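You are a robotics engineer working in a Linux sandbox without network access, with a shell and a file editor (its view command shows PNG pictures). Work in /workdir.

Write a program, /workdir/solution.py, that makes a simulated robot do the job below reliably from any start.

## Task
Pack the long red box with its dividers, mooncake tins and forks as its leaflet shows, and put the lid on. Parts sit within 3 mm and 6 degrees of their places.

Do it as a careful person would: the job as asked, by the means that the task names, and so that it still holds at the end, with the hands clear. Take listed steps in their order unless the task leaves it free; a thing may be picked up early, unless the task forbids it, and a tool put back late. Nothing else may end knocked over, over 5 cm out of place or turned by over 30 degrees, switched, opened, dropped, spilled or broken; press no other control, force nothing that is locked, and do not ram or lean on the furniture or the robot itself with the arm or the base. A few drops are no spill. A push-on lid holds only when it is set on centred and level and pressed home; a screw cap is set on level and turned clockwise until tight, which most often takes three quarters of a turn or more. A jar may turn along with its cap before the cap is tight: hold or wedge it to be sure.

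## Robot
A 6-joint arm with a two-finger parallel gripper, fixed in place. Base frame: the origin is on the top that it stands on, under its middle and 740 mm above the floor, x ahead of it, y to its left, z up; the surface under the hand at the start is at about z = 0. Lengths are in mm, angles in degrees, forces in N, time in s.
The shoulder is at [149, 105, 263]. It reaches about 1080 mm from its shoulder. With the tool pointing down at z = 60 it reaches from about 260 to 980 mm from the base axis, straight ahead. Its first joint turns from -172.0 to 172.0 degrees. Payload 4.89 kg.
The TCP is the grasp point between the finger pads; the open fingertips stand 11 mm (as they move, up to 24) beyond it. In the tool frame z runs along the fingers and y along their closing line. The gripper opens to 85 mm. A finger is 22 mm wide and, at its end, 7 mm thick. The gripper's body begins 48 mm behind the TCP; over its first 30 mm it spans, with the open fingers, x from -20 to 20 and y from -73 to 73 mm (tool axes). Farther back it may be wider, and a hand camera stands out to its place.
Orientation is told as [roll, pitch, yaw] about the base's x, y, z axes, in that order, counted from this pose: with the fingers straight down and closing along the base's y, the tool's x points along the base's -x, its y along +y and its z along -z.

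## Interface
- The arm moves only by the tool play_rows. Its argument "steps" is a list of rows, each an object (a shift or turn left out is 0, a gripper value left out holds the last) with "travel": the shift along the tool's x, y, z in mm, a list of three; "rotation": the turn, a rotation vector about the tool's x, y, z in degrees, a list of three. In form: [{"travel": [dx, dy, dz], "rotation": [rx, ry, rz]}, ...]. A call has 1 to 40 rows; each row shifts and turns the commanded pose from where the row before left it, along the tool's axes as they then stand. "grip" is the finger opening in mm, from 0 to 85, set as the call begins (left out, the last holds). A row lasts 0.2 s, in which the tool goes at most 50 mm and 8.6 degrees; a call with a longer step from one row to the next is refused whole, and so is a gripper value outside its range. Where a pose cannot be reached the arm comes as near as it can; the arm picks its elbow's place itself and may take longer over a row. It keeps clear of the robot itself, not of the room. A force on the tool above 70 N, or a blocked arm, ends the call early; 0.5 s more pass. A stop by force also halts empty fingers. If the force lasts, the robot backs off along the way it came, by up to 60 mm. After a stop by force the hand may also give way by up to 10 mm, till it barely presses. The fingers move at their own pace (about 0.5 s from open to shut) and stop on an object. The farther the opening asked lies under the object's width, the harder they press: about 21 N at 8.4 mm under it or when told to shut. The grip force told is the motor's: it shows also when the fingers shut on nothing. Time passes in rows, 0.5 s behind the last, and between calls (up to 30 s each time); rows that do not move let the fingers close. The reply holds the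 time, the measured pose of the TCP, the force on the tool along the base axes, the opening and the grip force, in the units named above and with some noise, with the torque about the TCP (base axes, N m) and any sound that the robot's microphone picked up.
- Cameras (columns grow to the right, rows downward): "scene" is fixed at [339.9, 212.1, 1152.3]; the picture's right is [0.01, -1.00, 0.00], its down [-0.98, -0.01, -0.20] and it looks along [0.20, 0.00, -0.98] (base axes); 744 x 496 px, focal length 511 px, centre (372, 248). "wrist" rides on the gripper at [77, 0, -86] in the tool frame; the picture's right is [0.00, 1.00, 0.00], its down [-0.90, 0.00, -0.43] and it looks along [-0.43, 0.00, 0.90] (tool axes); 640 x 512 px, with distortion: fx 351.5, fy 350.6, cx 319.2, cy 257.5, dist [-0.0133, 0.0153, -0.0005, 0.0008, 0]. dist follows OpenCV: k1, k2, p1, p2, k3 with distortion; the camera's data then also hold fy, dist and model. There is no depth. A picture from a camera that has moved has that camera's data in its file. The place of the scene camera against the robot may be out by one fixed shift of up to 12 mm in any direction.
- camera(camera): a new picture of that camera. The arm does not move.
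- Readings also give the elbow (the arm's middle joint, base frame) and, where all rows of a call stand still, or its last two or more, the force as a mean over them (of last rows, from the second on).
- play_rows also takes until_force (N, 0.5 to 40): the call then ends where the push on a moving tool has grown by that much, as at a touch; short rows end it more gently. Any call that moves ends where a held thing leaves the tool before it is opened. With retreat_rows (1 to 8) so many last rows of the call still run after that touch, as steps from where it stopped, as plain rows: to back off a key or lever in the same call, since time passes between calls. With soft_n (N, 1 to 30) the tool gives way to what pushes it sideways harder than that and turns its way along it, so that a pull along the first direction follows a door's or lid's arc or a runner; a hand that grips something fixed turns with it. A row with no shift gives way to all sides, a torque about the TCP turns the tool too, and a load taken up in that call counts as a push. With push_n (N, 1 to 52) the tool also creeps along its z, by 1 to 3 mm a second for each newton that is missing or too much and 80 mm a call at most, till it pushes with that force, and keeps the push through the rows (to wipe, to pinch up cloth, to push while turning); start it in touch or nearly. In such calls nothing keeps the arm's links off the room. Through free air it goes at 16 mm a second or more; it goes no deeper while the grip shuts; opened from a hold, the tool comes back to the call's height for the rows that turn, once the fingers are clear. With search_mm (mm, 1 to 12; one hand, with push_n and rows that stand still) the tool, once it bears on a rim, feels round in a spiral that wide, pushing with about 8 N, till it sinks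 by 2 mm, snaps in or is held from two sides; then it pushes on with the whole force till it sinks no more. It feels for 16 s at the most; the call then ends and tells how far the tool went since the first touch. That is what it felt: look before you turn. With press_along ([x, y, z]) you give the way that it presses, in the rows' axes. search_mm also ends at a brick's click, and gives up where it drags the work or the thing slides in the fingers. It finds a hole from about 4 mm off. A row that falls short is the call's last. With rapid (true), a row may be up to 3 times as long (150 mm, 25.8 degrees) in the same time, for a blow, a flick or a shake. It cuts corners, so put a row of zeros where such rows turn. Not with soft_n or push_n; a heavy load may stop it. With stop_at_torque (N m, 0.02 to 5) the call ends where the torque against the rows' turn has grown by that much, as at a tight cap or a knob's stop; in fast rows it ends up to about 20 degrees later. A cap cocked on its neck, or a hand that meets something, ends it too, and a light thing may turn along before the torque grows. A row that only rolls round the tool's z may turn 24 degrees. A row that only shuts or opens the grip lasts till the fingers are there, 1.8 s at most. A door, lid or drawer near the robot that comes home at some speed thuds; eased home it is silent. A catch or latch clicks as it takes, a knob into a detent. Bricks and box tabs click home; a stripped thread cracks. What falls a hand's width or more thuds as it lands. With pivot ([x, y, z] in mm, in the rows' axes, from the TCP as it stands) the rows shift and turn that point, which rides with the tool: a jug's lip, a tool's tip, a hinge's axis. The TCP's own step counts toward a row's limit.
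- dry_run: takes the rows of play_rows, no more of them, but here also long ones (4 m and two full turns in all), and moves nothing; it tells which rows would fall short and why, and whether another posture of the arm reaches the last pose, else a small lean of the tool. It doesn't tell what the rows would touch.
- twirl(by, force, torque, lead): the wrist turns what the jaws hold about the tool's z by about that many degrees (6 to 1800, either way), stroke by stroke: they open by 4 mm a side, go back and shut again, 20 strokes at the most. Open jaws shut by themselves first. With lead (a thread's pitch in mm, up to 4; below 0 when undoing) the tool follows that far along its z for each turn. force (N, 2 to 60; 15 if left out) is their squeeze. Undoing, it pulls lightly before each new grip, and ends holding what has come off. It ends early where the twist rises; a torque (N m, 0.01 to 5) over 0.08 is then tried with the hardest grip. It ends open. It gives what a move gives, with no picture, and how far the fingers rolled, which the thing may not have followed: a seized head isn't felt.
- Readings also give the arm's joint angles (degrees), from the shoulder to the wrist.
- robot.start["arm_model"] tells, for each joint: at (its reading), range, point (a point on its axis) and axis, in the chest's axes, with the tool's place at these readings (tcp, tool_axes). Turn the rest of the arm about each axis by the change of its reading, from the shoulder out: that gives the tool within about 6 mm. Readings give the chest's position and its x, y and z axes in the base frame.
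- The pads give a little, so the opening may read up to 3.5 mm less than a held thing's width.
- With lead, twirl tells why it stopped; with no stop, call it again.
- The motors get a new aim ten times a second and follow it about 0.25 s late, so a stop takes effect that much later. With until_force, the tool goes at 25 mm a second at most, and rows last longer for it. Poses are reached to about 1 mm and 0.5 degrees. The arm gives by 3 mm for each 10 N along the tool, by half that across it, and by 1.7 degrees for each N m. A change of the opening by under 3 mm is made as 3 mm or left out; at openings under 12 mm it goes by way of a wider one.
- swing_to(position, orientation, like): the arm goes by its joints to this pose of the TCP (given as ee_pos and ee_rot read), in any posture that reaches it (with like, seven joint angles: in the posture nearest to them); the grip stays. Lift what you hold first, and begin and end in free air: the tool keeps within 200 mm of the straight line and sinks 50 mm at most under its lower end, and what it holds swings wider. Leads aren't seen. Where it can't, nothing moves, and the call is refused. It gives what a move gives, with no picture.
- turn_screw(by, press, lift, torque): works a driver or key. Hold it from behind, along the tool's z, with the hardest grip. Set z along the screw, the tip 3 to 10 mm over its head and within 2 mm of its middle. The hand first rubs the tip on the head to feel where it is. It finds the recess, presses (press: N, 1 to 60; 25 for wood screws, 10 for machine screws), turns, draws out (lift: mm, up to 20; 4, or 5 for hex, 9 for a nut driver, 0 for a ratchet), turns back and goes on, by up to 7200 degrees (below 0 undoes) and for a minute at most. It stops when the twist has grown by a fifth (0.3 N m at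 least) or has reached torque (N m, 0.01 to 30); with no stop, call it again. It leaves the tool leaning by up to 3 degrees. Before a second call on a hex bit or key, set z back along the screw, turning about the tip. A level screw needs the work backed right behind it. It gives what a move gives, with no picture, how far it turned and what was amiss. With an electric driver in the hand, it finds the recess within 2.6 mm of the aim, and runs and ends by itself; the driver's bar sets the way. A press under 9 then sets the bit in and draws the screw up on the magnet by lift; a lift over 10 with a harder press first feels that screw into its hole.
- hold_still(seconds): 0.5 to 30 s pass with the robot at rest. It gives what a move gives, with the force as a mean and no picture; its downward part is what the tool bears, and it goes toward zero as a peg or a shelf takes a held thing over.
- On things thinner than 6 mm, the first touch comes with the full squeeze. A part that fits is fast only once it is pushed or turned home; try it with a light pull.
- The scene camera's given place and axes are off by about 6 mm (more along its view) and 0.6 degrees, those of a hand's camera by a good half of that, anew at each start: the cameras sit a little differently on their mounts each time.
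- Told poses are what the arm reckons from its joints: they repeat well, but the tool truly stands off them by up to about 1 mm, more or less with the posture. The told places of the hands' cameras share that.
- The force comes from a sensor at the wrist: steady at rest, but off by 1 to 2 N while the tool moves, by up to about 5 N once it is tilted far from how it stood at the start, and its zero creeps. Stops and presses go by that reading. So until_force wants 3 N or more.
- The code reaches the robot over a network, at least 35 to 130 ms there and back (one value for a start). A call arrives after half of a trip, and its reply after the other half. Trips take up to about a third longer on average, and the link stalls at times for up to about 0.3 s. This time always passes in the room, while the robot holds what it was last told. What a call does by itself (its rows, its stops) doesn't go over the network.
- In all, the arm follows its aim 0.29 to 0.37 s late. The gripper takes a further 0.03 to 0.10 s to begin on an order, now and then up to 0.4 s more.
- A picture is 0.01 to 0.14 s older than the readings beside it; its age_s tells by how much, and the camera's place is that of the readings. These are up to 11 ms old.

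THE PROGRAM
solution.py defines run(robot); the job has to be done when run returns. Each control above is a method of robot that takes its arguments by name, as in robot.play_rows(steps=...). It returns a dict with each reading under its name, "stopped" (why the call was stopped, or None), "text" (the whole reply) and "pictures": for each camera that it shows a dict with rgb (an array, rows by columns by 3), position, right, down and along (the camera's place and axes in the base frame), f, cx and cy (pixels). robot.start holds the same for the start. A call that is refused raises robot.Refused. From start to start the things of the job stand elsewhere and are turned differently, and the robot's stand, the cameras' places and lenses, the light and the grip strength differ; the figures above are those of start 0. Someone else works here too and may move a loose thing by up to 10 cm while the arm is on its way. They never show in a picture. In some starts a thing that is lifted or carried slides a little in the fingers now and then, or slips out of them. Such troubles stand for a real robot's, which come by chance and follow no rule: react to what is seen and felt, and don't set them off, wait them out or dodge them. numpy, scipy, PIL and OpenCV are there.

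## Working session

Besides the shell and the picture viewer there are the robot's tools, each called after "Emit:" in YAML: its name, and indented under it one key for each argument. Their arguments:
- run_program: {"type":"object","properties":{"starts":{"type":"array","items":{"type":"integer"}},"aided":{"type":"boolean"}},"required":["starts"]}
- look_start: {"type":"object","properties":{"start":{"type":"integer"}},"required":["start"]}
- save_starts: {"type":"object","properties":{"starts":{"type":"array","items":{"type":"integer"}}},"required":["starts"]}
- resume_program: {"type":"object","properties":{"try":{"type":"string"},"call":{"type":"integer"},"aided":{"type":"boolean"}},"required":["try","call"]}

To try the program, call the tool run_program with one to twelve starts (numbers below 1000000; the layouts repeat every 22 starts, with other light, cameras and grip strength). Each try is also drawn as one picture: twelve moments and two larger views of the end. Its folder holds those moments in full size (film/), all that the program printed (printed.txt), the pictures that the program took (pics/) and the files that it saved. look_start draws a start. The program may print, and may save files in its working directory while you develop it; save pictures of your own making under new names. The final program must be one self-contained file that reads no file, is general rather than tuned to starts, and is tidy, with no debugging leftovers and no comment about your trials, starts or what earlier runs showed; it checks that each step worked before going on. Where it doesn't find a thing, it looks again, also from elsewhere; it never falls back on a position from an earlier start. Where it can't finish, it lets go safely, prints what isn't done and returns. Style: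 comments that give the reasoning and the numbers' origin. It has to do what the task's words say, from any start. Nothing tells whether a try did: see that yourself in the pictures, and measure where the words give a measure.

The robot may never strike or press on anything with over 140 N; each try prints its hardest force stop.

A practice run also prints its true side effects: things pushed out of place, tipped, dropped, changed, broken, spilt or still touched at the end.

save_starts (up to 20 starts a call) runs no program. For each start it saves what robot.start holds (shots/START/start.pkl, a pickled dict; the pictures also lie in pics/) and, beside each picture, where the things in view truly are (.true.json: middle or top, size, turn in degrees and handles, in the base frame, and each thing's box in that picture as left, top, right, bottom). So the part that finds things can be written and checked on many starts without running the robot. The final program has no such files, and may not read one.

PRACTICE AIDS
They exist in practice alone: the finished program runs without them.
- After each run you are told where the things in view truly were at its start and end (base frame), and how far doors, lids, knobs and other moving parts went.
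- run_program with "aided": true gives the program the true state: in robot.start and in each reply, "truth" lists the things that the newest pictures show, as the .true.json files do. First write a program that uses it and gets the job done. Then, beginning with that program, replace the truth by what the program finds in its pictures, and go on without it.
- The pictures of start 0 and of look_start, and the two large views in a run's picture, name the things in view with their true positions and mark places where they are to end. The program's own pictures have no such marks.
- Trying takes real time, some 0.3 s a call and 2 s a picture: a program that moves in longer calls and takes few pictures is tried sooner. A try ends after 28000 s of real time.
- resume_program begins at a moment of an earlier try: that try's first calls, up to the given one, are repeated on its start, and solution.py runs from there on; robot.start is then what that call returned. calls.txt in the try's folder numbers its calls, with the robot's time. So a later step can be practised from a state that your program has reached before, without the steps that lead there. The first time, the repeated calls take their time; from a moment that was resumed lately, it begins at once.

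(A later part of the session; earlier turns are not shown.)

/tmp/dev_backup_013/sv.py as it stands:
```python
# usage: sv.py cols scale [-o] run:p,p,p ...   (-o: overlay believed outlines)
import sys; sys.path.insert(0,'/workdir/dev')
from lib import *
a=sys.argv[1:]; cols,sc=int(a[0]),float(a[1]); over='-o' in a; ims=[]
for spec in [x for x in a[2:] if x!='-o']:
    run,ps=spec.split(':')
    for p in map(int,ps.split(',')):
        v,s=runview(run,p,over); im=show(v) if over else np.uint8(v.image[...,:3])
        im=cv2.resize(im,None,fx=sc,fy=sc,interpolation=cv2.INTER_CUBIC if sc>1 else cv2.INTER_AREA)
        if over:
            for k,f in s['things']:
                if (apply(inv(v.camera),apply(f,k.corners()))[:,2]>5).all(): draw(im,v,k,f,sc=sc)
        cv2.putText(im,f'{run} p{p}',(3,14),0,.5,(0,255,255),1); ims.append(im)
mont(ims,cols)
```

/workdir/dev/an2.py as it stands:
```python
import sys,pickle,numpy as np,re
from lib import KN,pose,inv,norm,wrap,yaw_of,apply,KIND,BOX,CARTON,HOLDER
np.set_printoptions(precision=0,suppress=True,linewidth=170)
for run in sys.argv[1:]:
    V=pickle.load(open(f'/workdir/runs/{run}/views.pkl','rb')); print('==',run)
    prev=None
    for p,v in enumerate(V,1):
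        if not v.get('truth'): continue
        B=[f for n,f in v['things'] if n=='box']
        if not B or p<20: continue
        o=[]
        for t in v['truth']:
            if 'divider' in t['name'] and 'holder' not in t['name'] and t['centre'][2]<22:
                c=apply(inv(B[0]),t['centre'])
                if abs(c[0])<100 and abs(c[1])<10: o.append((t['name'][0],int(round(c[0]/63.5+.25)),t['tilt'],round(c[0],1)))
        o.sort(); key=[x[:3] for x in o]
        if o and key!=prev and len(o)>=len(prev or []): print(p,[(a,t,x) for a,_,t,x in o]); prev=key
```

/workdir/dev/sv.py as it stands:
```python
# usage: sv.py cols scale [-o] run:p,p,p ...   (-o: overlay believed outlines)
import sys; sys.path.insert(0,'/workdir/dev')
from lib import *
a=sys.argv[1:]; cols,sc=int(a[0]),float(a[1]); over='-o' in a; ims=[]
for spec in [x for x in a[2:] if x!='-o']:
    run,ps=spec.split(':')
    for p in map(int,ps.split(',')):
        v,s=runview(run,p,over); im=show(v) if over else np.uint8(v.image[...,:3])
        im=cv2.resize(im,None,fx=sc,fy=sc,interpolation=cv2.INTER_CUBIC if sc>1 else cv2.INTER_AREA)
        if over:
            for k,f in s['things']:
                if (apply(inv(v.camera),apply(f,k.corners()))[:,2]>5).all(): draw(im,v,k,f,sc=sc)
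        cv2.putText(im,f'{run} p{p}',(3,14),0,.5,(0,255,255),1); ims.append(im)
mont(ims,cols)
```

```bash
cd /workdir/dev && cat p4_job.py | tail -n +421; python sv.py 3 0.66 018_start5:33,34,35,36,37,42
```

```text
(no output)
```

View /tmp/m.png

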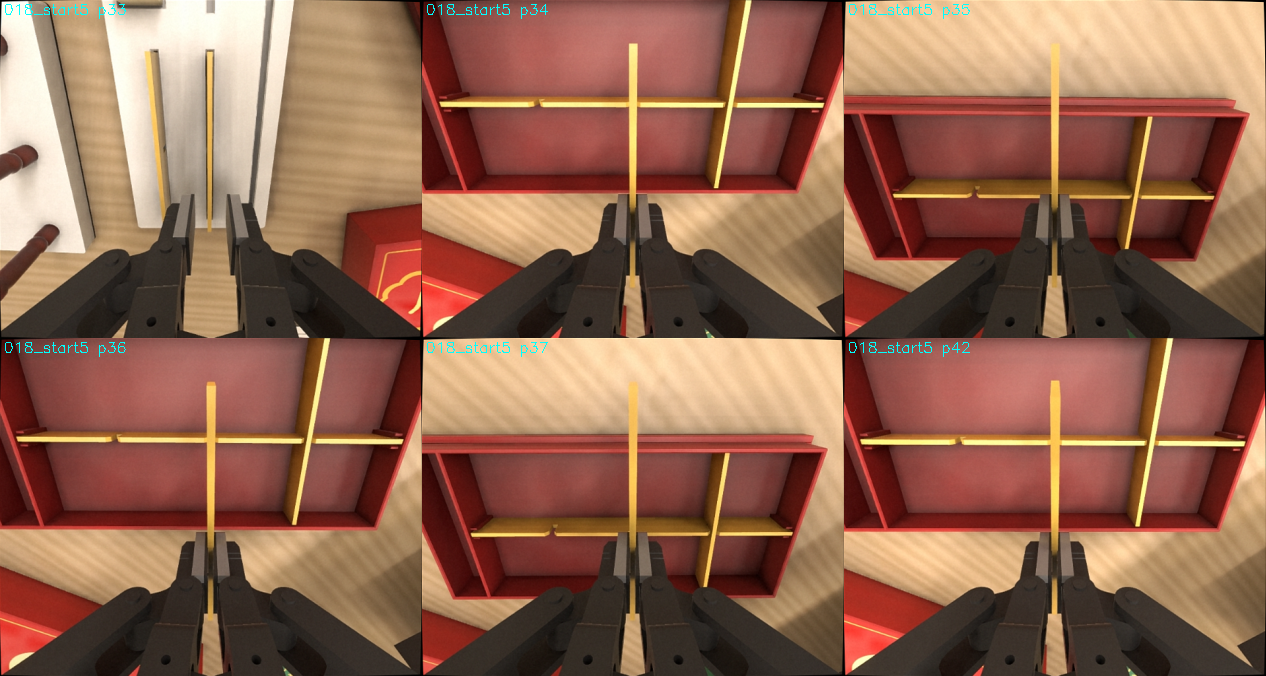

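```bash
cd /workdir/dev && cat p3_bench.py; cat lib.py ed.py
```

```text
# --------------------------------------------------------------------------
# What is where
# --------------------------------------------------------------------------

class Thing:
    def __init__(self, kind, frame):
        self.kind, self.frame = kind, frame
        self.in_hand = None         # its frame in the tool's, while it is held
        self.origin = frame         # where it was taken from

    @property
    def position(self):
        return self.frame[:3, 3]

    def corners(self):
        return apply(self.frame, self.kind.corners())

    def solids(self):
        if self.kind is BOX:
            walls = ([(x, 0, 3, 134) for x in (-144.7, PARTITION, 144.7)]
                     + [(0, y, 292, 3) for y in (-65.7, 65.7)])
            return ([Solid(self.frame @ pose(x, y), (*size, 34)) for x, y, *size in walls]
                    + [Solid(self.frame, (302, 145, FLOOR))])
        knob = [Solid(self.frame, (28, 28, 64), True)] if self.kind is LID else []
        return [self.kind.solid(self.frame)] + knob


class Cloud:
    """Whatever else stands on the table (leaflets, posts, its raised edge), as points."""

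    def __init__(self, points):
        self.tree = cKDTree(points)

    def distance(self, points):
        # The points are good to about 3 mm; far ones don't matter.
        return np.minimum(self.tree.query(points, distance_upper_bound=120)[0], 120) - 3


class Bench:
    """Keeps track of the things, and looks for them."""

    # How many there are of each kind that is searched for; the dividers come with their holder.
    WANTED = {LID: 1, BOX: 1, HOLDER: 1, CARTON: 1, RED: 2, GOLD: 2, GREEN: 2, BLUE: 2}

    def __init__(self, robot):
        self.robot, self.arm = robot, Arm(robot)
        self.things, self.sightings, self.held = [], [], None
        # Things whose place is no longer known, and places where a thing turned out not to be.
        self.lost, self.mirages = [], []
        self.points = np.zeros((0, 3))
        self.mount = np.eye(4)
        self.camera = inv(self.arm.tool) @ View(robot.start['pictures']['wrist']).told
        # The scene camera is aimed at the work.
        scene = View(robot.start['pictures']['scene'])
        self.middle = scene.eye - scene.camera[:3, 2] * scene.eye[2] / scene.camera[2, 2]
        self.start = self.arm.tool
        # Until the table has been surveyed, only the air from the starting height up counts as free.
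        self.unknown = [Solid(pose(), (4000, 4000, self.start[2, 3] - 30))]

    def all(self, kind):
        return [thing for thing in self.things if thing.kind is kind and thing not in self.lost]

    @property
    def box(self):
        return next(thing for thing in self.things if thing.kind is BOX)

    def solids(self, without=()):
        return ([solid for thing in self.things if thing is not self.held and thing not in without
                 for solid in thing.solids()] + self.unknown + [Cloud(self.points)])

    def screens(self, subject):
        """What may hide part of a thing's outline."""
        return [solid for thing in self.things
                if thing is not subject and norm(thing.position - subject.position) < 300
                for solid in thing.solids()]

    def load(self):
        """Points of the thing in the hand, in the tool frame."""
        if self.held is None:
            return None
        corners = apply(self.held.in_hand, self.held.kind.corners())
        if self.held.kind.is_round:
            return corners
        return np.vstack([np.linspace(corners[k], corners[(k + 2) % 8], 9) for k in range(8)])

    def travel(self, goal):
        self.arm.travel(goal, self.solids(), self.load())

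    def strain(self, tools):
        """How awkward each tool pose is, on a scale where a degree of lean counts 1.

        A wall may stand right behind the table, so the hand should stay over the
        ground that the robot and the things found enclose.
        """
        q = np.nan_to_num(self.arm.kin.joints(tools))
        now = np.nan_to_num(self.arm.kin.joints(self.arm.tool[None]))[0]
        ground = np.vstack([self.middle, self.start[:3, 3], self.arm.kin.origin, (0, 100, 0)]
                           + [thing.corners() for thing in self.things])
        sides = ConvexHull(ground[:, :2]).equations
        bulk = hand_spheres(85)[-8:]
        centres = bulk[:, :3] @ tools[:, :2, :3].transpose(0, 2, 1) + tools[:, None, :2, 3]
        beyond = ((centres @ sides[:, :2].T + sides[:, 2]).max(2) + bulk[:, 3]).max(1)
        return (np.degrees(np.arccos(np.clip(-tools[:, 2, 2], -1, 1)))
                + 0.02 * np.abs(q[:, 5] - now[5]) + 0.5 * np.maximum(np.abs(q[:, 2] - 86) - 64, 0)
                + 0.5 * np.maximum(beyond - 50, 0))

    # ----- looking

    def look(self, past_load=True):
        """A wrist picture with the hand masked, and the thing in it too unless that is the subject."""
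        view = View(self.robot.camera(camera='wrist')['pictures']['wrist'], self.mount)
        view.hide_hand(self.arm.tool, self.arm.opening)
        if self.held is not None:
            self.held.frame = self.arm.tool @ self.held.in_hand
            if past_load:
                view.hide(self.held.corners())
        return view

    def look_at(self, points, distance, avoid=(), yaw=None):
        """Takes the wrist camera to where it sees the points, and not from the places to avoid."""
        target = points.mean(0)
        # The fingers hide the picture's lower corners, so the aim lies 11 degrees above its middle.
        aim = apply(self.camera, distance * np.array([0, -0.19, 0.98]))
        turns = np.array(list(itertools.product(np.arange(0, 360, 15.0), range(-45, 46, 15))))
        tools = np.array([pose(*target, *turn) @ DOWN @ pose(*-aim) for turn in turns])
        cameras = tools @ self.camera
        seen = (points - cameras[:, None, :3, 3]) @ cameras[:, :3, :3]
        across, down = np.abs(seen[..., 0]) / seen[..., 2], seen[..., 1] / seen[..., 2]
        hidden = (across > 0.85) | (np.abs(down) > 0.68) | ((down > 0.12) & (across > 0.33))
        sight = (cameras[:, :3, 3] - target) / distance
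        room = clearance(self.arm.kin, tools, 85, self.solids(), self.load())
        cost = (0.6 * self.strain(tools) + 0.4 * np.degrees(np.arccos(sight[:, 2].clip(-1, 1)))
                + 60 * hidden.mean(1) + np.maximum(40 - room, 0))
        if yaw is not None:
            cost += 0.3 * np.abs(wrap(turns[:, 0] - yaw))
        for eye in avoid:
            # Glare is gone some 25 degrees away.
            cost += 120 * np.maximum(0.45 - norm(sight - (eye - target) / norm(eye - target), axis=1), 0)
        for best in np.argsort(cost)[:6]:
            if room[best] > 15 and self.arm.route(tools[best], self.solids(), self.load()) is not None:
                self.travel(tools[best])
                if self.held is None and self.arm.opening < 80:
                    self.arm.grip(85)
                return self.look()
        raise Trouble('there is no place to look from')

    def seated(self, kind, frame):
        """The frame on the level at which such a thing stands there."""
        levels = [SEATS[other.kind].get(kind, 0) for other in self.things
                  if other.kind in SEATS and other.kind.covers(apply(inv(other.frame), frame[:3, 3]))]
        return pose(*frame[:2, 3], max(levels, default=0), yaw_of(frame))

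    def is_taken(self, kind, frame, thing=None):
        """Whether another thing of that kind is known there; the lid can pass for the box."""
        return any(other is not thing and other.kind.covers(apply(inv(other.frame), frame[:3, 3]), 5)
                   for other in self.all(kind) + self.all(LID) * (kind is BOX) if other is not self.held)

    def detect(self, view, centre):
        """Enters the things that a view shows and that are still missing."""
        for kind in self.missing():
            for likeness, frame in kind.spot(view, (*centre[:2], 0), 420, 3):
                frame, quality = kind.measure(view, self.seated(kind, frame))
                if (quality < kind.GOOD or kind not in self.missing() or self.is_taken(kind, frame)
                        or any(false is kind and norm(place - frame[:3, 3]) < 30 for false, place in self.mirages)
                        or kind is HOLDER and likeness < 0.42
                        or kind is BOX and max(partition_shown(view, frame @ pose(yaw=turn))
                                               for turn in (0, 180)) < 12):
                    continue
                self.enter(kind, frame, view)

    def enter(self, kind, frame, view):
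        for thing in self.lost:
            if thing.kind is kind:
                self.lost.remove(thing)
                self.moved(thing, frame)
                return
        self.things.append(Thing(kind, frame))
        self.sightings.append((self.things[-1], view))
        if kind is HOLDER:
            self.things += [Thing(divider, frame @ slot) for divider, slot in HOLDER.slots]

    def missing(self):
        return [kind for kind, count in self.WANTED.items() if len(self.all(kind)) < count]

    def overview(self, target, distance=520, avoid=()):
        """Three pictures round a corner, for the things in view and for all that stands tall."""
        views = [self.look_at(target + np.pad(rectangle(130, 130)[:4], ((0, 0), (0, 1))), distance, avoid)]
        here = self.arm.tool
        # Steps of 45 mm across the line of sight; of each two, the one with more room is taken.
        for axis in self.camera[:3, :2].T:
            steps = np.array([here @ pose(*axis * side) for side in (-45, 45)])
            room = np.minimum(clearance(self.arm.kin, steps, 85, self.solids()), 40)
            if room.max() > 0:
                self.travel(steps[(room - self.strain(steps)).argmax()])
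                views.append(self.look())
        for view in views[::2]:
            self.detect(view, target)
        if len(views) == 3:
            self.add_points(stereo(views))
        return views[0]

    def add_points(self, points):
        """Keeps the points above the table that have company and aren't the robot's own."""
        points = points[(points[:, 2] > 30) & (points[:, 2] < self.start[2, 3])]
        points = points[np.min([solid.distance(points) for solid in FIXED_SOLIDS[1:]], 0) > 25]
        company = cKDTree(points).query_ball_point(points, 7, return_length=True)
        cells = np.round(points[company >= 10] / 4)
        self.points = np.unique(np.vstack([self.points, 4 * cells]), axis=0)
        self.drop_points()

    def drop_points(self):
        """Drops specks, and the job's own things, which are kept track of one by one.

        Stereo puts points on an outline up to 30 mm too high.
        """
        for thing in self.things:
            ghost = Solid(thing.frame, thing.kind.size + (0, 0, 30), thing.kind.is_round)
            self.points = self.points[ghost.distance(self.points) > 14]
        tree = cKDTree(self.points)
        _, group = connected_components(tree.sparse_distance_matrix(tree, 9), directed=False)
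        self.points = self.points[np.bincount(group)[group] >= 15]

    def hints(self):
        """Where the scene camera suggests that the missing things are, then places all round."""
        scene = View(self.robot.camera(camera='scene')['pictures']['scene'])
        hits = [(likeness, frame[:3, 3]) for kind in self.missing()
                for likeness, frame in kind.spot(scene, self.middle, 700, self.WANTED[kind])
                if likeness > 0.45 and not any(norm(thing.position - frame[:3, 3]) < 50
                                               for thing in self.all(kind))]
        return ([place for _, place in sorted(hits, key=lambda hit: -hit[0])]
                + [thing.position for thing in self.all(HOLDER)]
                + [apply(pose(*self.middle, turn), (330, 0, 0)) for turn in (0, 180, 60, 240, 120, 300)])

    def search(self, visited):
        """Takes overviews until nothing is missing; a place is looked at from two sides at most."""
        for most in (1, 2):
            while self.missing():
                for place in self.hints():
                    earlier = [eye for there, eye in visited if norm(there - place) < 120]
                    if len(earlier) < most:
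                        break
                else:
                    break
                try:
                    visited.append((place, self.overview(place, avoid=earlier).eye))
                except Trouble:
                    visited.append((place, place + (0, 0, 1)))
        if self.missing():
            raise Trouble('not found: ' + ', '.join(map(str, self.missing())))

    def survey(self):
        """Finds all things and obstacles, and calibrates the wrist camera on the box."""
        visited = [(self.middle, self.overview(self.middle).eye)]
        self.search(visited)
        # Obstacles matter wherever the hand will work.
        for thing in self.things:
            if min(norm(place - thing.position) for place, _ in visited) > 230:
                visited.append((thing.position, self.overview(thing.position).eye))
        # The leaflet's top is out of such views, so the nearest tall thing gets one of its own.
        tall = self.points[self.points[:, 2] > 120]
        if len(tall):
            near = norm(tall - self.middle, axis=1)
            self.overview(np.append(tall[near < near.min() + 200, :2].mean(0), 150), 480)
        self.unknown = []
        self.drop_points()
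        self.calibrate()
        for thing, view in self.sightings:
            view.camera = view.told @ self.mount
            if thing is not self.box:
                self.recognise(thing, view)

    def calibrate(self):
        box = self.box
        for _ in range(3):
            self.locate(box)
            yaw = yaw_of(box.frame)
            views = [self.look_at(apply(box.frame, BOX.corners() * 0.5 + (x, 0, 10)), distance, yaw=yaw + turn)
                     for x, distance, turn in ((-50, 220, 90), (50, 220, 90), (0, 300, 180),
                                               (50, 200, 270), (-50, 280, 270), (0, 190, 0))]
            self.mount, frame, quality = calibrate(views, box.frame)
            if quality > Plain.GOOD:
                box.frame = max((frame, frame @ pose(yaw=180)),
                                key=lambda turned: sum(partition_shown(view, turned) for view in views))
                return
            self.mount = np.eye(4)
        raise Trouble('the views of the box do not agree')

    # ----- following the things

    def moved(self, thing, frame):
        """Enters a thing's new frame; what stands in it has gone along."""
        # These are measured by their outline, which is the same both ways round.
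        if thing.kind in (BOX, LONG, SHORT) and abs(yaw_of(inv(thing.frame) @ frame)) > 90:
            frame = frame @ pose(yaw=180)
        for other in self.things:
            inside = thing.kind.covers(apply(inv(thing.frame), other.position)) and other.position[2] > 3
            if thing.kind in (BOX, HOLDER) and inside and other not in (thing, self.held):
                other.frame = frame @ inv(thing.frame) @ other.frame
        thing.frame = frame

    def confirm(self, thing, view, spread=(4, 4, FIXED, FIXED, FIXED, 2)):
        """Measures a thing that should be where it was; tells whether it is."""
        frame, quality, error = fit(thing.kind, [view], thing.frame, spread, (7, 4, 3, 2, 2),
                                    self.screens(thing))
        # A divider's slot fixes it lengthwise; the box has to show an end.
        if quality < thing.kind.GOOD or thing.kind is BOX and error[0] > 0.6:
            return False
        self.moved(thing, frame)
        return True

    def recognise(self, thing, view):
        """Measures a thing at or near its last place; someone may have moved it by up to 100 mm."""
        kind, old = thing.kind, self.seated(thing.kind, thing.frame)
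        if isinstance(kind, Plain) and self.confirm(thing, view):
            return True

        def guesses():
            yield old
            yield from (frame for _, frame in kind.spot(view, old[:3, 3], 140, 3))

        for guess in guesses():
            frame, quality = kind.measure(view, self.seated(kind, guess))
            if quality > kind.GOOD and not self.is_taken(kind, frame, thing):
                self.moved(thing, frame)
                return True
        return False

    def close_look(self, thing):
        """Looks at a thing from close by; failing that, from other sides and from farther off."""
        distance = 150 + 0.4 * thing.kind.size[0]
        eyes = []
        for farther in (0, 60, 150, 220):
            view = self.look_at(thing.corners(), distance + farther, eyes)
            if self.recognise(thing, view):
                return view
            eyes.append(view.eye)
        return None

    def locate(self, thing):
        """Measures a thing and returns the view; if it isn't near its last place, searches the table."""
        for _ in range(3):
            if thing not in self.lost:
                view = self.close_look(thing)
                if view is not None:
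                    return view
                self.lost.append(thing)
                self.mirages.append((thing.kind, thing.position))
            self.search([])
        raise Trouble(f'the {thing.kind} is not to be found')
import pickle,json,time,glob,sys
exec(open('/workdir/dev/p1_core.py').read()+open('/workdir/dev/p2_vision.py').read())
np.set_printoptions(precision=2,suppress=True,linewidth=160)
KN={'long red box':BOX,'long gold divider':LONG,'short gold divider':SHORT,'fork carton':CARTON,'red mooncake tin':RED,'gold mooncake tin':GOLD,'green mooncake tin':GREEN,'blue mooncake tin':BLUE,'long red lid':LID,'divider holder':HOLDER}
def truths(tr):
    out=[]
    for t in tr:
        k=KN.get(t['name'])
        if k: out.append((k,pose(*t['centre'][:2],t['foot_top_z'][0],t['yaw']+(90 if k in(CARTON,HOLDER) else 0))))
    return out
def wview(pic,rd,mount=np.eye(4)):
    v=View(pic,mount); v.hide_hand(v.camera@inv(NOM),rd['opening']); return v
NOM=pose(77,0,-86); NOM[:3,:3]=Rotation.from_matrix(np.array([[0,1,0],[-.9019,0,-.4319],[-.4319,0,.9019]]).T).as_matrix()
STARTS=[4,5,6,8,10,12,14,16,20,21]
def data(s): return pickle.load(open(f'/workdir/runs/007_start{s}/data.pkl','rb'))
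def show(v):
    im=v.image[...,:3].copy(); im[v.image[...,3]<.95]+=[0,60,0]; return np.clip(im,0,255).astype(np.uint8)
def draw(im,v,kind,frame,col=(0,255,255),sc=1):
    c=kind.corners(); q=(v.pixels(apply(frame,c))+.5)*sc-.5
    cv2.polylines(im,[np.int32(q[1::2]*16)],True,col,1,cv2.LINE_AA,4)
    cv2.polylines(im,[np.int32(((v.pixels(apply(frame,[[0,0,kind.size[2]],[kind.size[0]/2,0,kind.size[2]]]))+.5)*sc-.5)*16)],False,col,1,cv2.LINE_AA,4)
def mont(ims,cols,sc=1,f='/tmp/m.png'):
    ims=[cv2.resize(i,None,fx=sc,fy=sc,interpolation=cv2.INTER_AREA) for i in ims]
    h=max(i.shape[0] for i in ims);w=max(i.shape[1] for i in ims)
    ims=[np.pad(i,((0,h-i.shape[0]),(0,w-i.shape[1]),(0,0))) for i in ims]
    while len(ims)%cols: ims.append(ims[0]*0)
    cv2.imwrite(f,np.vstack([np.hstack(ims[k:k+cols]) for k in range(0,len(ims),cols)])[...,::-1])
import os
KIND={k.name:k for k in KN.values()}
def picture(run,p):
    f=sorted(x for x in glob.glob(f'/workdir/runs/{run}/pics/*.png') if '/000_' not in x)[p-1]
    d=json.load(open(f[:-3]+'json')); d['rgb']=cv2.imread(f)[...,::-1].copy(); return d
def runview(run,p,mask=True):
    s=pickle.load(open(f'/workdir/runs/{run}/views.pkl','rb'))[p-1]
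    v=View(picture(run,p),s['mount'])
    if mask: v.hide_hand(s['tool'],s['opening'])
    s['things']=[(KIND[n],f) for n,f in s['things']]
    if s['held']:
        i,h=s['held']; s['things'][i]=(s['things'][i][0],s['tool']@h)
    return v,s
def sub(f,a,b,n=1):
    s=open(f).read(); assert s.count(a)>=1,(f,a); assert n==0 or s.count(a)==n,(f,a,s.count(a)); open(f,'w').write(s.replace(a,b))
def between(f,a,b,new):
    s=open(f).read(); i=s.index(a); j=s.index(b,i) if b else len(s); open(f,'w').write(s[:i]+new+s[j:])
```

```bash
cd /workdir/dev && cat ksim.py; python an2.py ../runs/018_start5 | tail; python an.py ../runs/018_start{5,8,10,11,12,13} | grep -v "lantern\|leaflet" | cut -c1-100 | head -50
```

```text
# kinematic dry run of the planner on the true layouts: ksim.py seed(0 = as is) layout...
import sys,pickle,json,glob,time,types,os
src=''.join(open(f'/workdir/dev/{f}').read() for f in ('p1_core.py','p2_vision.py','p3_bench.py','p4_job.py')); exec(src)
np.set_printoptions(precision=0,suppress=True,linewidth=170)
KN={'long red box':BOX,'long gold divider':LONG,'short gold divider':SHORT,'fork carton':CARTON,'red mooncake tin':RED,'gold mooncake tin':GOLD,'green mooncake tin':GREEN,'blue mooncake tin':BLUE,'long red lid':LID,'divider holder':HOLDER}
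def layout(s):
    T=[t for f in glob.glob(f'/workdir/shots/{s}/pics/*.true.json') for t in (lambda j: j['things'] if isinstance(j,dict) and 'things' in j else j)(json.load(open(f)))]
    T=list({(t['name'],tuple(t['centre'])):t for t in T}.values())
    L=[(KN[t['name']],pose(*t['centre'][:2],t['foot_top_z'][0],t['yaw']+(90 if KN[t['name']] in(CARTON,HOLDER) else 0))) for t in T if t['name'] in KN]
    h=[f for k,f in L if k is HOLDER] or [f@pose(0,-42,-5) for k,f in L if k is LONG]
    return [(k,f) for k,f in L if k not in (HOLDER,LONG,SHORT)]+[(HOLDER,h[0])]+[(k,h[0]@sl) for k,sl in HOLDER.slots]
class Dummy:
    def __init__(s,eye): s.eye=eye
    def hide(s,*a): pass
class Fake:
    Refused=KeyError
    def __init__(s,start):
        s.start=start; s.tool=pose(*start['ee_pos'],*start['ee_rot'][::-1])@DOWN; s.open=85; s.rows=0; s.width=0; s.kin=Kinematics(start)
    def play_rows(s,steps,grip=None,**k):
        if grip is not None: s.open=max(grip,s.width)
        for r in steps:
            rot=r.get('rotation',[0,0,0]); assert norm(r['travel'])<=50 and norm(rot)<=8.6,r
            s.tool=s.tool@twist(np.r_[r['travel'],rot]); s.rows+=1
            if np.isnan(s.kin.joints(s.tool[None])).any(): NOTE.append(f'UNREACH {s.tool[:3,3]}')
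        return dict(ee_pos=s.tool[:3,3].tolist(),ee_rot=Rotation.from_matrix((s.tool@inv(DOWN))[:3,:3]).as_euler('xyz',degrees=True).tolist(),opening=s.open,wrist_force=[0,0,0],stopped=None)
def look(self,past_load=True):
    if self.held is not None: self.held.frame=self.arm.tool@self.held.in_hand
    return Dummy((self.arm.tool@self.camera)[:3,3])
Bench.look=look; Bench.confirm=lambda *a:True; Bench.recognise=lambda *a:True; Bench.survey=lambda s:None
Packer.in_hand=lambda s,t:s.bench.look(); Packer.is_placed=lambda s,t,p,v:s.error(t,p)[0]<1 and s.error(t,p)[1]<1
Arm.feel=lambda s,g,st,l=0:not s.play(line(s.tool,g,10))
_take=Packer.take;_put=Packer.put
def take(s,t,h):
    s.arm.robot.width=GRIPS[t.kind].width; lean=tilt_of(h@DOWN); off=norm((h@pose(z=fingertip(GRIPS[t.kind].width)))[:2,3])
    if lean>15 or t.kind is CARTON and off>10: NOTE.append(f'{t.kind} lean {lean:.0f} off {off:.0f}')
    try: _take(s,t,h)
    except Trouble: NOTE.append(f'take {t.kind} {t.position}'); raise
def put(s,t,g,*a):
    if g.box is None: NOTE.append(f'regrip {t.kind}')
    _put(s,t,g,*a); s.arm.robot.width=0
Packer.take=take;Packer.put=put
def build(s,seed):
    start=pickle.load(open(f'/workdir/shots/{s}/start.pkl','rb')); P=Packer(Fake(start)); b=P.bench; b.unknown=[]
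    G=np.eye(4)
    if seed:
        rng=np.random.default_rng(seed*100+s); G=pose(*rng.uniform(-40,40,2),0)@pose(*b.middle[:2],0,rng.uniform(-8,8))@pose(*-b.middle[:2])
    b.things=[Thing(k,G@f) for k,f in layout(s)]
    st=[f for f in sorted(glob.glob(f'/workdir/runs/*/state*.pkl'),key=os.path.getmtime) if int(f.split('_start')[1].split('/')[0])%22==s]
    if st: b.points=apply(G,pickle.load(open(st[-1],'rb'))['points']); b.drop_points()
    return P
if __name__=='__main__':
  seed=int(sys.argv[1]); out=print
  for s in map(int,sys.argv[2:]) if len(sys.argv)>2 else range(22):
    NOTE=[]; print=lambda *a:NOTE.append(' '.join(map(str,a))); t=time.time(); P=build(s,seed)
    try: P.run(); r='ok'
    except Trouble as e: r=f'FAIL {e}'
    out(s,r,f'{time.time()-t:.0f}s pts {len(P.bench.points)} rows {P.arm.robot.rows}',list(dict.fromkeys(NOTE))[:7],flush=True)
== ../runs/018_start5
26 [('l', 0, np.float64(-17.3))]
31 [('l', 0, np.float64(-17.5)), ('s', 0, np.float64(-81.9))]
== ../runs/018_start5
 p 36 t 209.4 held short divider off [-1.  1.  3.] tilt 6
 p 37 t 211.1 held short divider off [-1.  1.  3.] tilt 6
 p 38 t 228.8 held short divider off [-1.  1.  3.] tilt 6
 p 40 t 248.2 held short divider off [-1.  1.  3.] tilt 6
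 p 41 t 249.9 held short divider off [-0.  1.  2.] tilt 5
 p 42 t 268.1 held short divider off [-1.  1.  6.] tilt 13
 p 43 t 270.3 held short divider off [0. 1. 6.] tilt 13
 p 44 t 273.3 held short divider off [-1.  0.  6.] tilt 13
 p 45 t 276.9 held short divider off [-0.  1.  5.] tilt 13
 p 46 t 279.1 held short divider off [0. 1. 6.] tilt 13
 p 47 t 282.1 held short divider off [-1.  0.  6.] tilt 13
 p 48 t 285.6 held short divider off [-0.  1.  6.] tilt 13
 p 49 t 287.8 held short divider off [0. 1. 5.] tilt 13
 p 50 t 290.8 held short divider off [-1.  0.  6.] tilt 13
 p 51 t 294.4 held short divider off [-0.  1.  6.] tilt 13
 p 52 t 296.6 held short divider off [-0.  1.  6.] tilt 13
 p 53 t 299.6 held short divider off [-1.  1.  5.] tilt 13
 p 54 t 303.6 held short divider off [-1.  1.  6.] tilt 13
 p 55 t 322.9 held short divider off [-1.  0.  6.] tilt 13
 p 56 t 343.6 held short divider off [-1.  0.  5.] tilt 12
== ../runs/018_start8
 p 31 t 115.4 free red tin off [6. 9. 0.] tilt 0
 p 31 t 115.4 free gold tin off [-6.  4.  0.] tilt 0
 p 32 t 124.2 free red tin off [6. 9. 0.] tilt 0
 p 32 t 124.2 free gold tin off [-6.  4.  0.] tilt 0
 p 33 t 128.3 free red tin off [6. 9. 0.] tilt 0
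 p 33 t 128.3 free gold tin off [-6.  4.  0.] tilt 0
 p 34 t 130.7 free red tin off [6. 9. 0.] tilt 0
 p 34 t 130.7 free gold tin off [-6.  4.  0.] tilt 0
 p 34 t 130.7 free green tin off [7. 4. 0.] tilt 0
 p 35 t 134.8 free red tin off [6. 9. 0.] tilt 0
 p 35 t 134.8 free gold tin off [-6.  4.  0.] tilt 0
== ../runs/018_start10
== ../runs/018_start11
 p 54 t 356.6 free gold tin off [-68. -43.   0.] tilt 0
 p 65 t 484.1 held red tin off [ 0.  1. -4.] tilt 0
== ../runs/018_start12
== ../runs/018_start13
 p 40 t 248.0 free short divider off [1. 2. 0.] tilt 5
 p 41 t 251.2 free short divider off [1. 2. 0.] tilt 5
 p 42 t 260.0 free short divider off [1. 2. 0.] tilt 5
 p 43 t 279.8 free short divider off [1. 2. 0.] tilt 5
 p 44 t 281.6 free short divider off [1. 2. 0.] tilt 5
```

```bash
cd /workdir/dev && python an2.py ../runs/018_start13 | tail -12| sed 's/np.float64//g' | cut -c1-150; grep -n "divider" ../runs/018_start13/log.txt | sed -n '18,60p' | cut -c1-150; sed -n '192,216p' ../runs/018_start11/log.txt | cut -c1-170;  python sv.py 3 0.66 018_start11:63,64,65 018_start13:39,40,45
```

```text
== ../runs/018_start13
30 [('l', 0, (-16.4))]
35 [('l', 0, (-17.1)), ('s', 0, (-81.5))]
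40 [('l', 0, (-15.1)), ('s', 5, (-80.4)), ('s', 0, (-16.1))]
45 [('l', 0, (-15.1)), ('s', 0, (-80.5)), ('s', 1, (-15.1)), ('s', 0, (48.0))]
92 [('l', 0, (-16.7)), ('s', 0, (-81.1)), ('s', 0, (-15.7)), ('s', 0, (47.6))]
66:    fit[<genexpr>] short divider q=0.75 d=[-0.6 -0.1 -0.   0.   0.  -0.2] sd=[0.  0.1 0.  0.  0.  0.1]
71:locate #101 t=187.3 cpu=27 short divider at [ 557.  -213.4    6. ] yaw 95.2
73:    fit[confirm] short divider q=1.00 d=[ 0.  -1.9  0.   0.  -0.  -0. ] sd=[4.  0.  0.  0.  0.  0.1]
75:    fit[is_placed] short divider q=1.00 d=[-0.   0.2  0.  -0.2  0.  -0. ] sd=[0.5 1.2 0.  5.5 0.  0.1]
76:  >> short divider: 1.6 mm and 0.2 degrees from its place
77:pack #104 t=191.4 cpu=28 short divider mount [-1.1  3.7  4.6  0.1 -0.1 -0.1]
78:locate #104 t=191.4 cpu=28 short divider at [ 222.5 -405.     5. ] yaw -84.3
80:    fit[confirm] short divider q=0.79 d=[ 0.8  0.1 -0.   0.  -0.   0.2] sd=[0.1 0.  0.  0.  0.  0.1]
81:take #106 t=194.8 cpu=30 short divider at [ 222.7 -405.8    5. ] yaw -84.1 hold [17.   0.  35.4] yaw 0 lean 0
83:    fit[confirm] short divider q=1.00 d=[ 0.5  0.1  0.   0.   0.  -0. ] sd=[0.1 0.  0.  0.  0.  0. ]
86:    fit[<genexpr>] short divider q=0.93 d=[-0.5 -0.4  0.   0.  -0.  -0.2] sd=[0.  0.1 0.  0.  0.  0.1]
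91:locate #129 t=243.9 cpu=30 short divider at [ 492.9 -219.4    6. ] yaw 95.2
93:    fit[confirm] short divider q=1.00 d=[ 0.  -0.3  0.   0.  -0.  -0.2] sd=[4.  0.  0.  0.  0.  0.1]
95:    fit[is_placed] short divider q=1.00 d=[-0.   0.1  0.  -0.1  0.  -0. ] sd=[0.5 1.2 0.  5.5 0.  0.1]
96:  >> short divider: 0.2 mm and 0.3 degrees from its place
97:pack #132 t=248.0 cpu=31 short divider mount [-1.1  3.7  4.6  0.1 -0.1 -0.1]
98:locate #132 t=248.0 cpu=31 short divider at [ 187.7 -408.5    5. ] yaw -84.3
100:    fit[confirm] short divider q=0.87 d=[ 1.   0.7 -0.   0.  -0.   0.2] sd=[0.1 0.  0.  0.  0.  0.1]
101:take #134 t=251.2 cpu=33 short divider at [ 188.5 -409.4    5. ] yaw -84.1 hold [17.   0.  35.4] yaw 0 lean 0
103:    fit[confirm] short divider q=1.00 d=[ 0.6 -0.3  0.   0.   0.  -0.1] sd=[0.1 0.  0.  0.  0.  0. ]
106:    fit[<genexpr>] short divider q=0.97 d=[-0.5 -0.3 -0.   0.   0.  -0.2] sd=[0.  0.1 0.  0.  0.  0.1]
112:locate #158 t=300.7 cpu=33 short divider at [ 429.6 -225.5    6. ] yaw 95.5
114:    fit[confirm] short divider q=1.00 d=[-0.  -0.8  0.   0.   0.   0.2] sd=[4.  0.  0.  0.  0.  0.1]
116:    fit[is_placed] short divider q=1.00 d=[-0.  -0.3  0.   0.3  0.   0.2] sd=[0.5 1.2 0.  5.5 0.  0.1]
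117:  >> short divider: 1.2 mm and 0.6 degrees from its place
119:    fit[is_placed] short divider q=1.00 d=[-0.   0.3  0.  -0.3 -0.  -0. ] sd=[0.5 1.2 0.  5.5 0.  0.1]
120:  >> short divider: 0.1 mm and 0.4 degrees from its place
122:    fit[is_placed] short divider q=1.00 d=[-0.   0.7  0.  -0.7  0.  -0. ] sd=[0.5 1.2 0.  5.5 0.  0.1]
123:  >> short divider: 1.0 mm and 0.7 degrees from its place
125:    fit[is_placed] long divider q=0.98 d=[-0.   0.3  0.  -0.3  0.  -0. ] sd=[0.5 1.2 0.  5.5 0.  0. ]
126:  >> long divider: 0.0 mm and 0.3 degrees from its place
take #254 t=445.6 cpu=47 red tin at [ 848.5 -533.5    0. ] yaw 80.6 hold [ 3.8  2.2 53.2] yaw -150 lean 12
  #257 camera wrist p63
    fit[confirm] red tin q=0.98 d=[-1.  -0.6  0.  -0.   0.  -0. ] sd=[0. 0. 0. 0. 0. 0.]
put #264 t=466.1 cpu=47 open 50.8 grip 26.8
  #266 camera wrist p64
    fit[<genexpr>] red tin q=0.97 d=[-0.5 -0.4  0.2 -0.5  0.2  0.8] sd=[0. 0. 0. 0. 0. 0.]
    fit[<genexpr>] red tin q=0.35 d=[ 4.7 -1.   3.2 -0.4 -7.2  5.8] sd=[0.1 0.  0.1 0.1 0.  0.1]
    fit[<genexpr>] red tin q=0.11 d=[-11.9 -15.5 -14.2  -7.3   1.   -3.4] sd=[0.1 0.  0.1 0.1 0.1 0.1]
    fit[confirm] box q=1.00 d=[-0.2 -0.1  0.  -0.   0.  -0.1] sd=[0.1 0.1 0.  0.  0.  0. ]
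  #269 play_rows t=477.6 pos=[438.9, -252.0, 63.7] open=50.8 F=[1.1, 0.0, 0.4] stopped=stopped in row 18: FORCE heard=None []
  #270 play_rows t=478.8 pos=[438.7, -251.8, 63.7] open=50.8 F=[0.7, 0.5, 0.1] stopped=stopped in row 3: FORCE heard=None []
  TROUBLE in put: the red tin caught on something
  >> Trying again: the red tin caught on something
recover #271 t=481.5 cpu=48 open 50.8 at [ 438.8 -250.5  121.5]
put #272 t=482.8 cpu=48 open 50.8 grip 26.7
  #274 camera wrist p65
    fit[<genexpr>] red tin q=0.97 d=[ 0.3  0.2 -3.9  0.2 -0.1  1.5] sd=[0. 0. 0. 0. 0. 0.]
    fit[<genexpr>] red tin q=0.97 d=[ 0.2  0.2  1.1  0.2 -0.1  1.5] sd=[0. 0. 0. 0. 0. 0.]
    fit[<genexpr>] red tin q=0.40 d=[ 5.3 -0.4  4.5 -0.1 -7.   5.7] sd=[0.1 0.  0.1 0.1 0.1 0.1]
    fit[confirm] box q=1.00 d=[-0.2 -0.2  0.  -0.   0.  -0.1] sd=[0.1 0.1 0.  0.  0.  0. ]
locate #282 t=499.4 cpu=48 red tin at [ 441.3 -256.     6. ] yaw 89.7
  #285 camera wrist p66
    fit[confirm] box q=1.00 d=[0.3 0.1 0.  0.  0.  0.2] sd=[0.  0.1 0.  0.  0.  0. ]
    fit[is_placed] red tin q=0.98 d=[-0.3 -0.2 -0.1 -0.7 -0.2 -0.1] sd=[0.  0.  0.1 0.1 0.1 0. ]
  >> red tin: 0.7 mm and 0.7 degrees from its place
```

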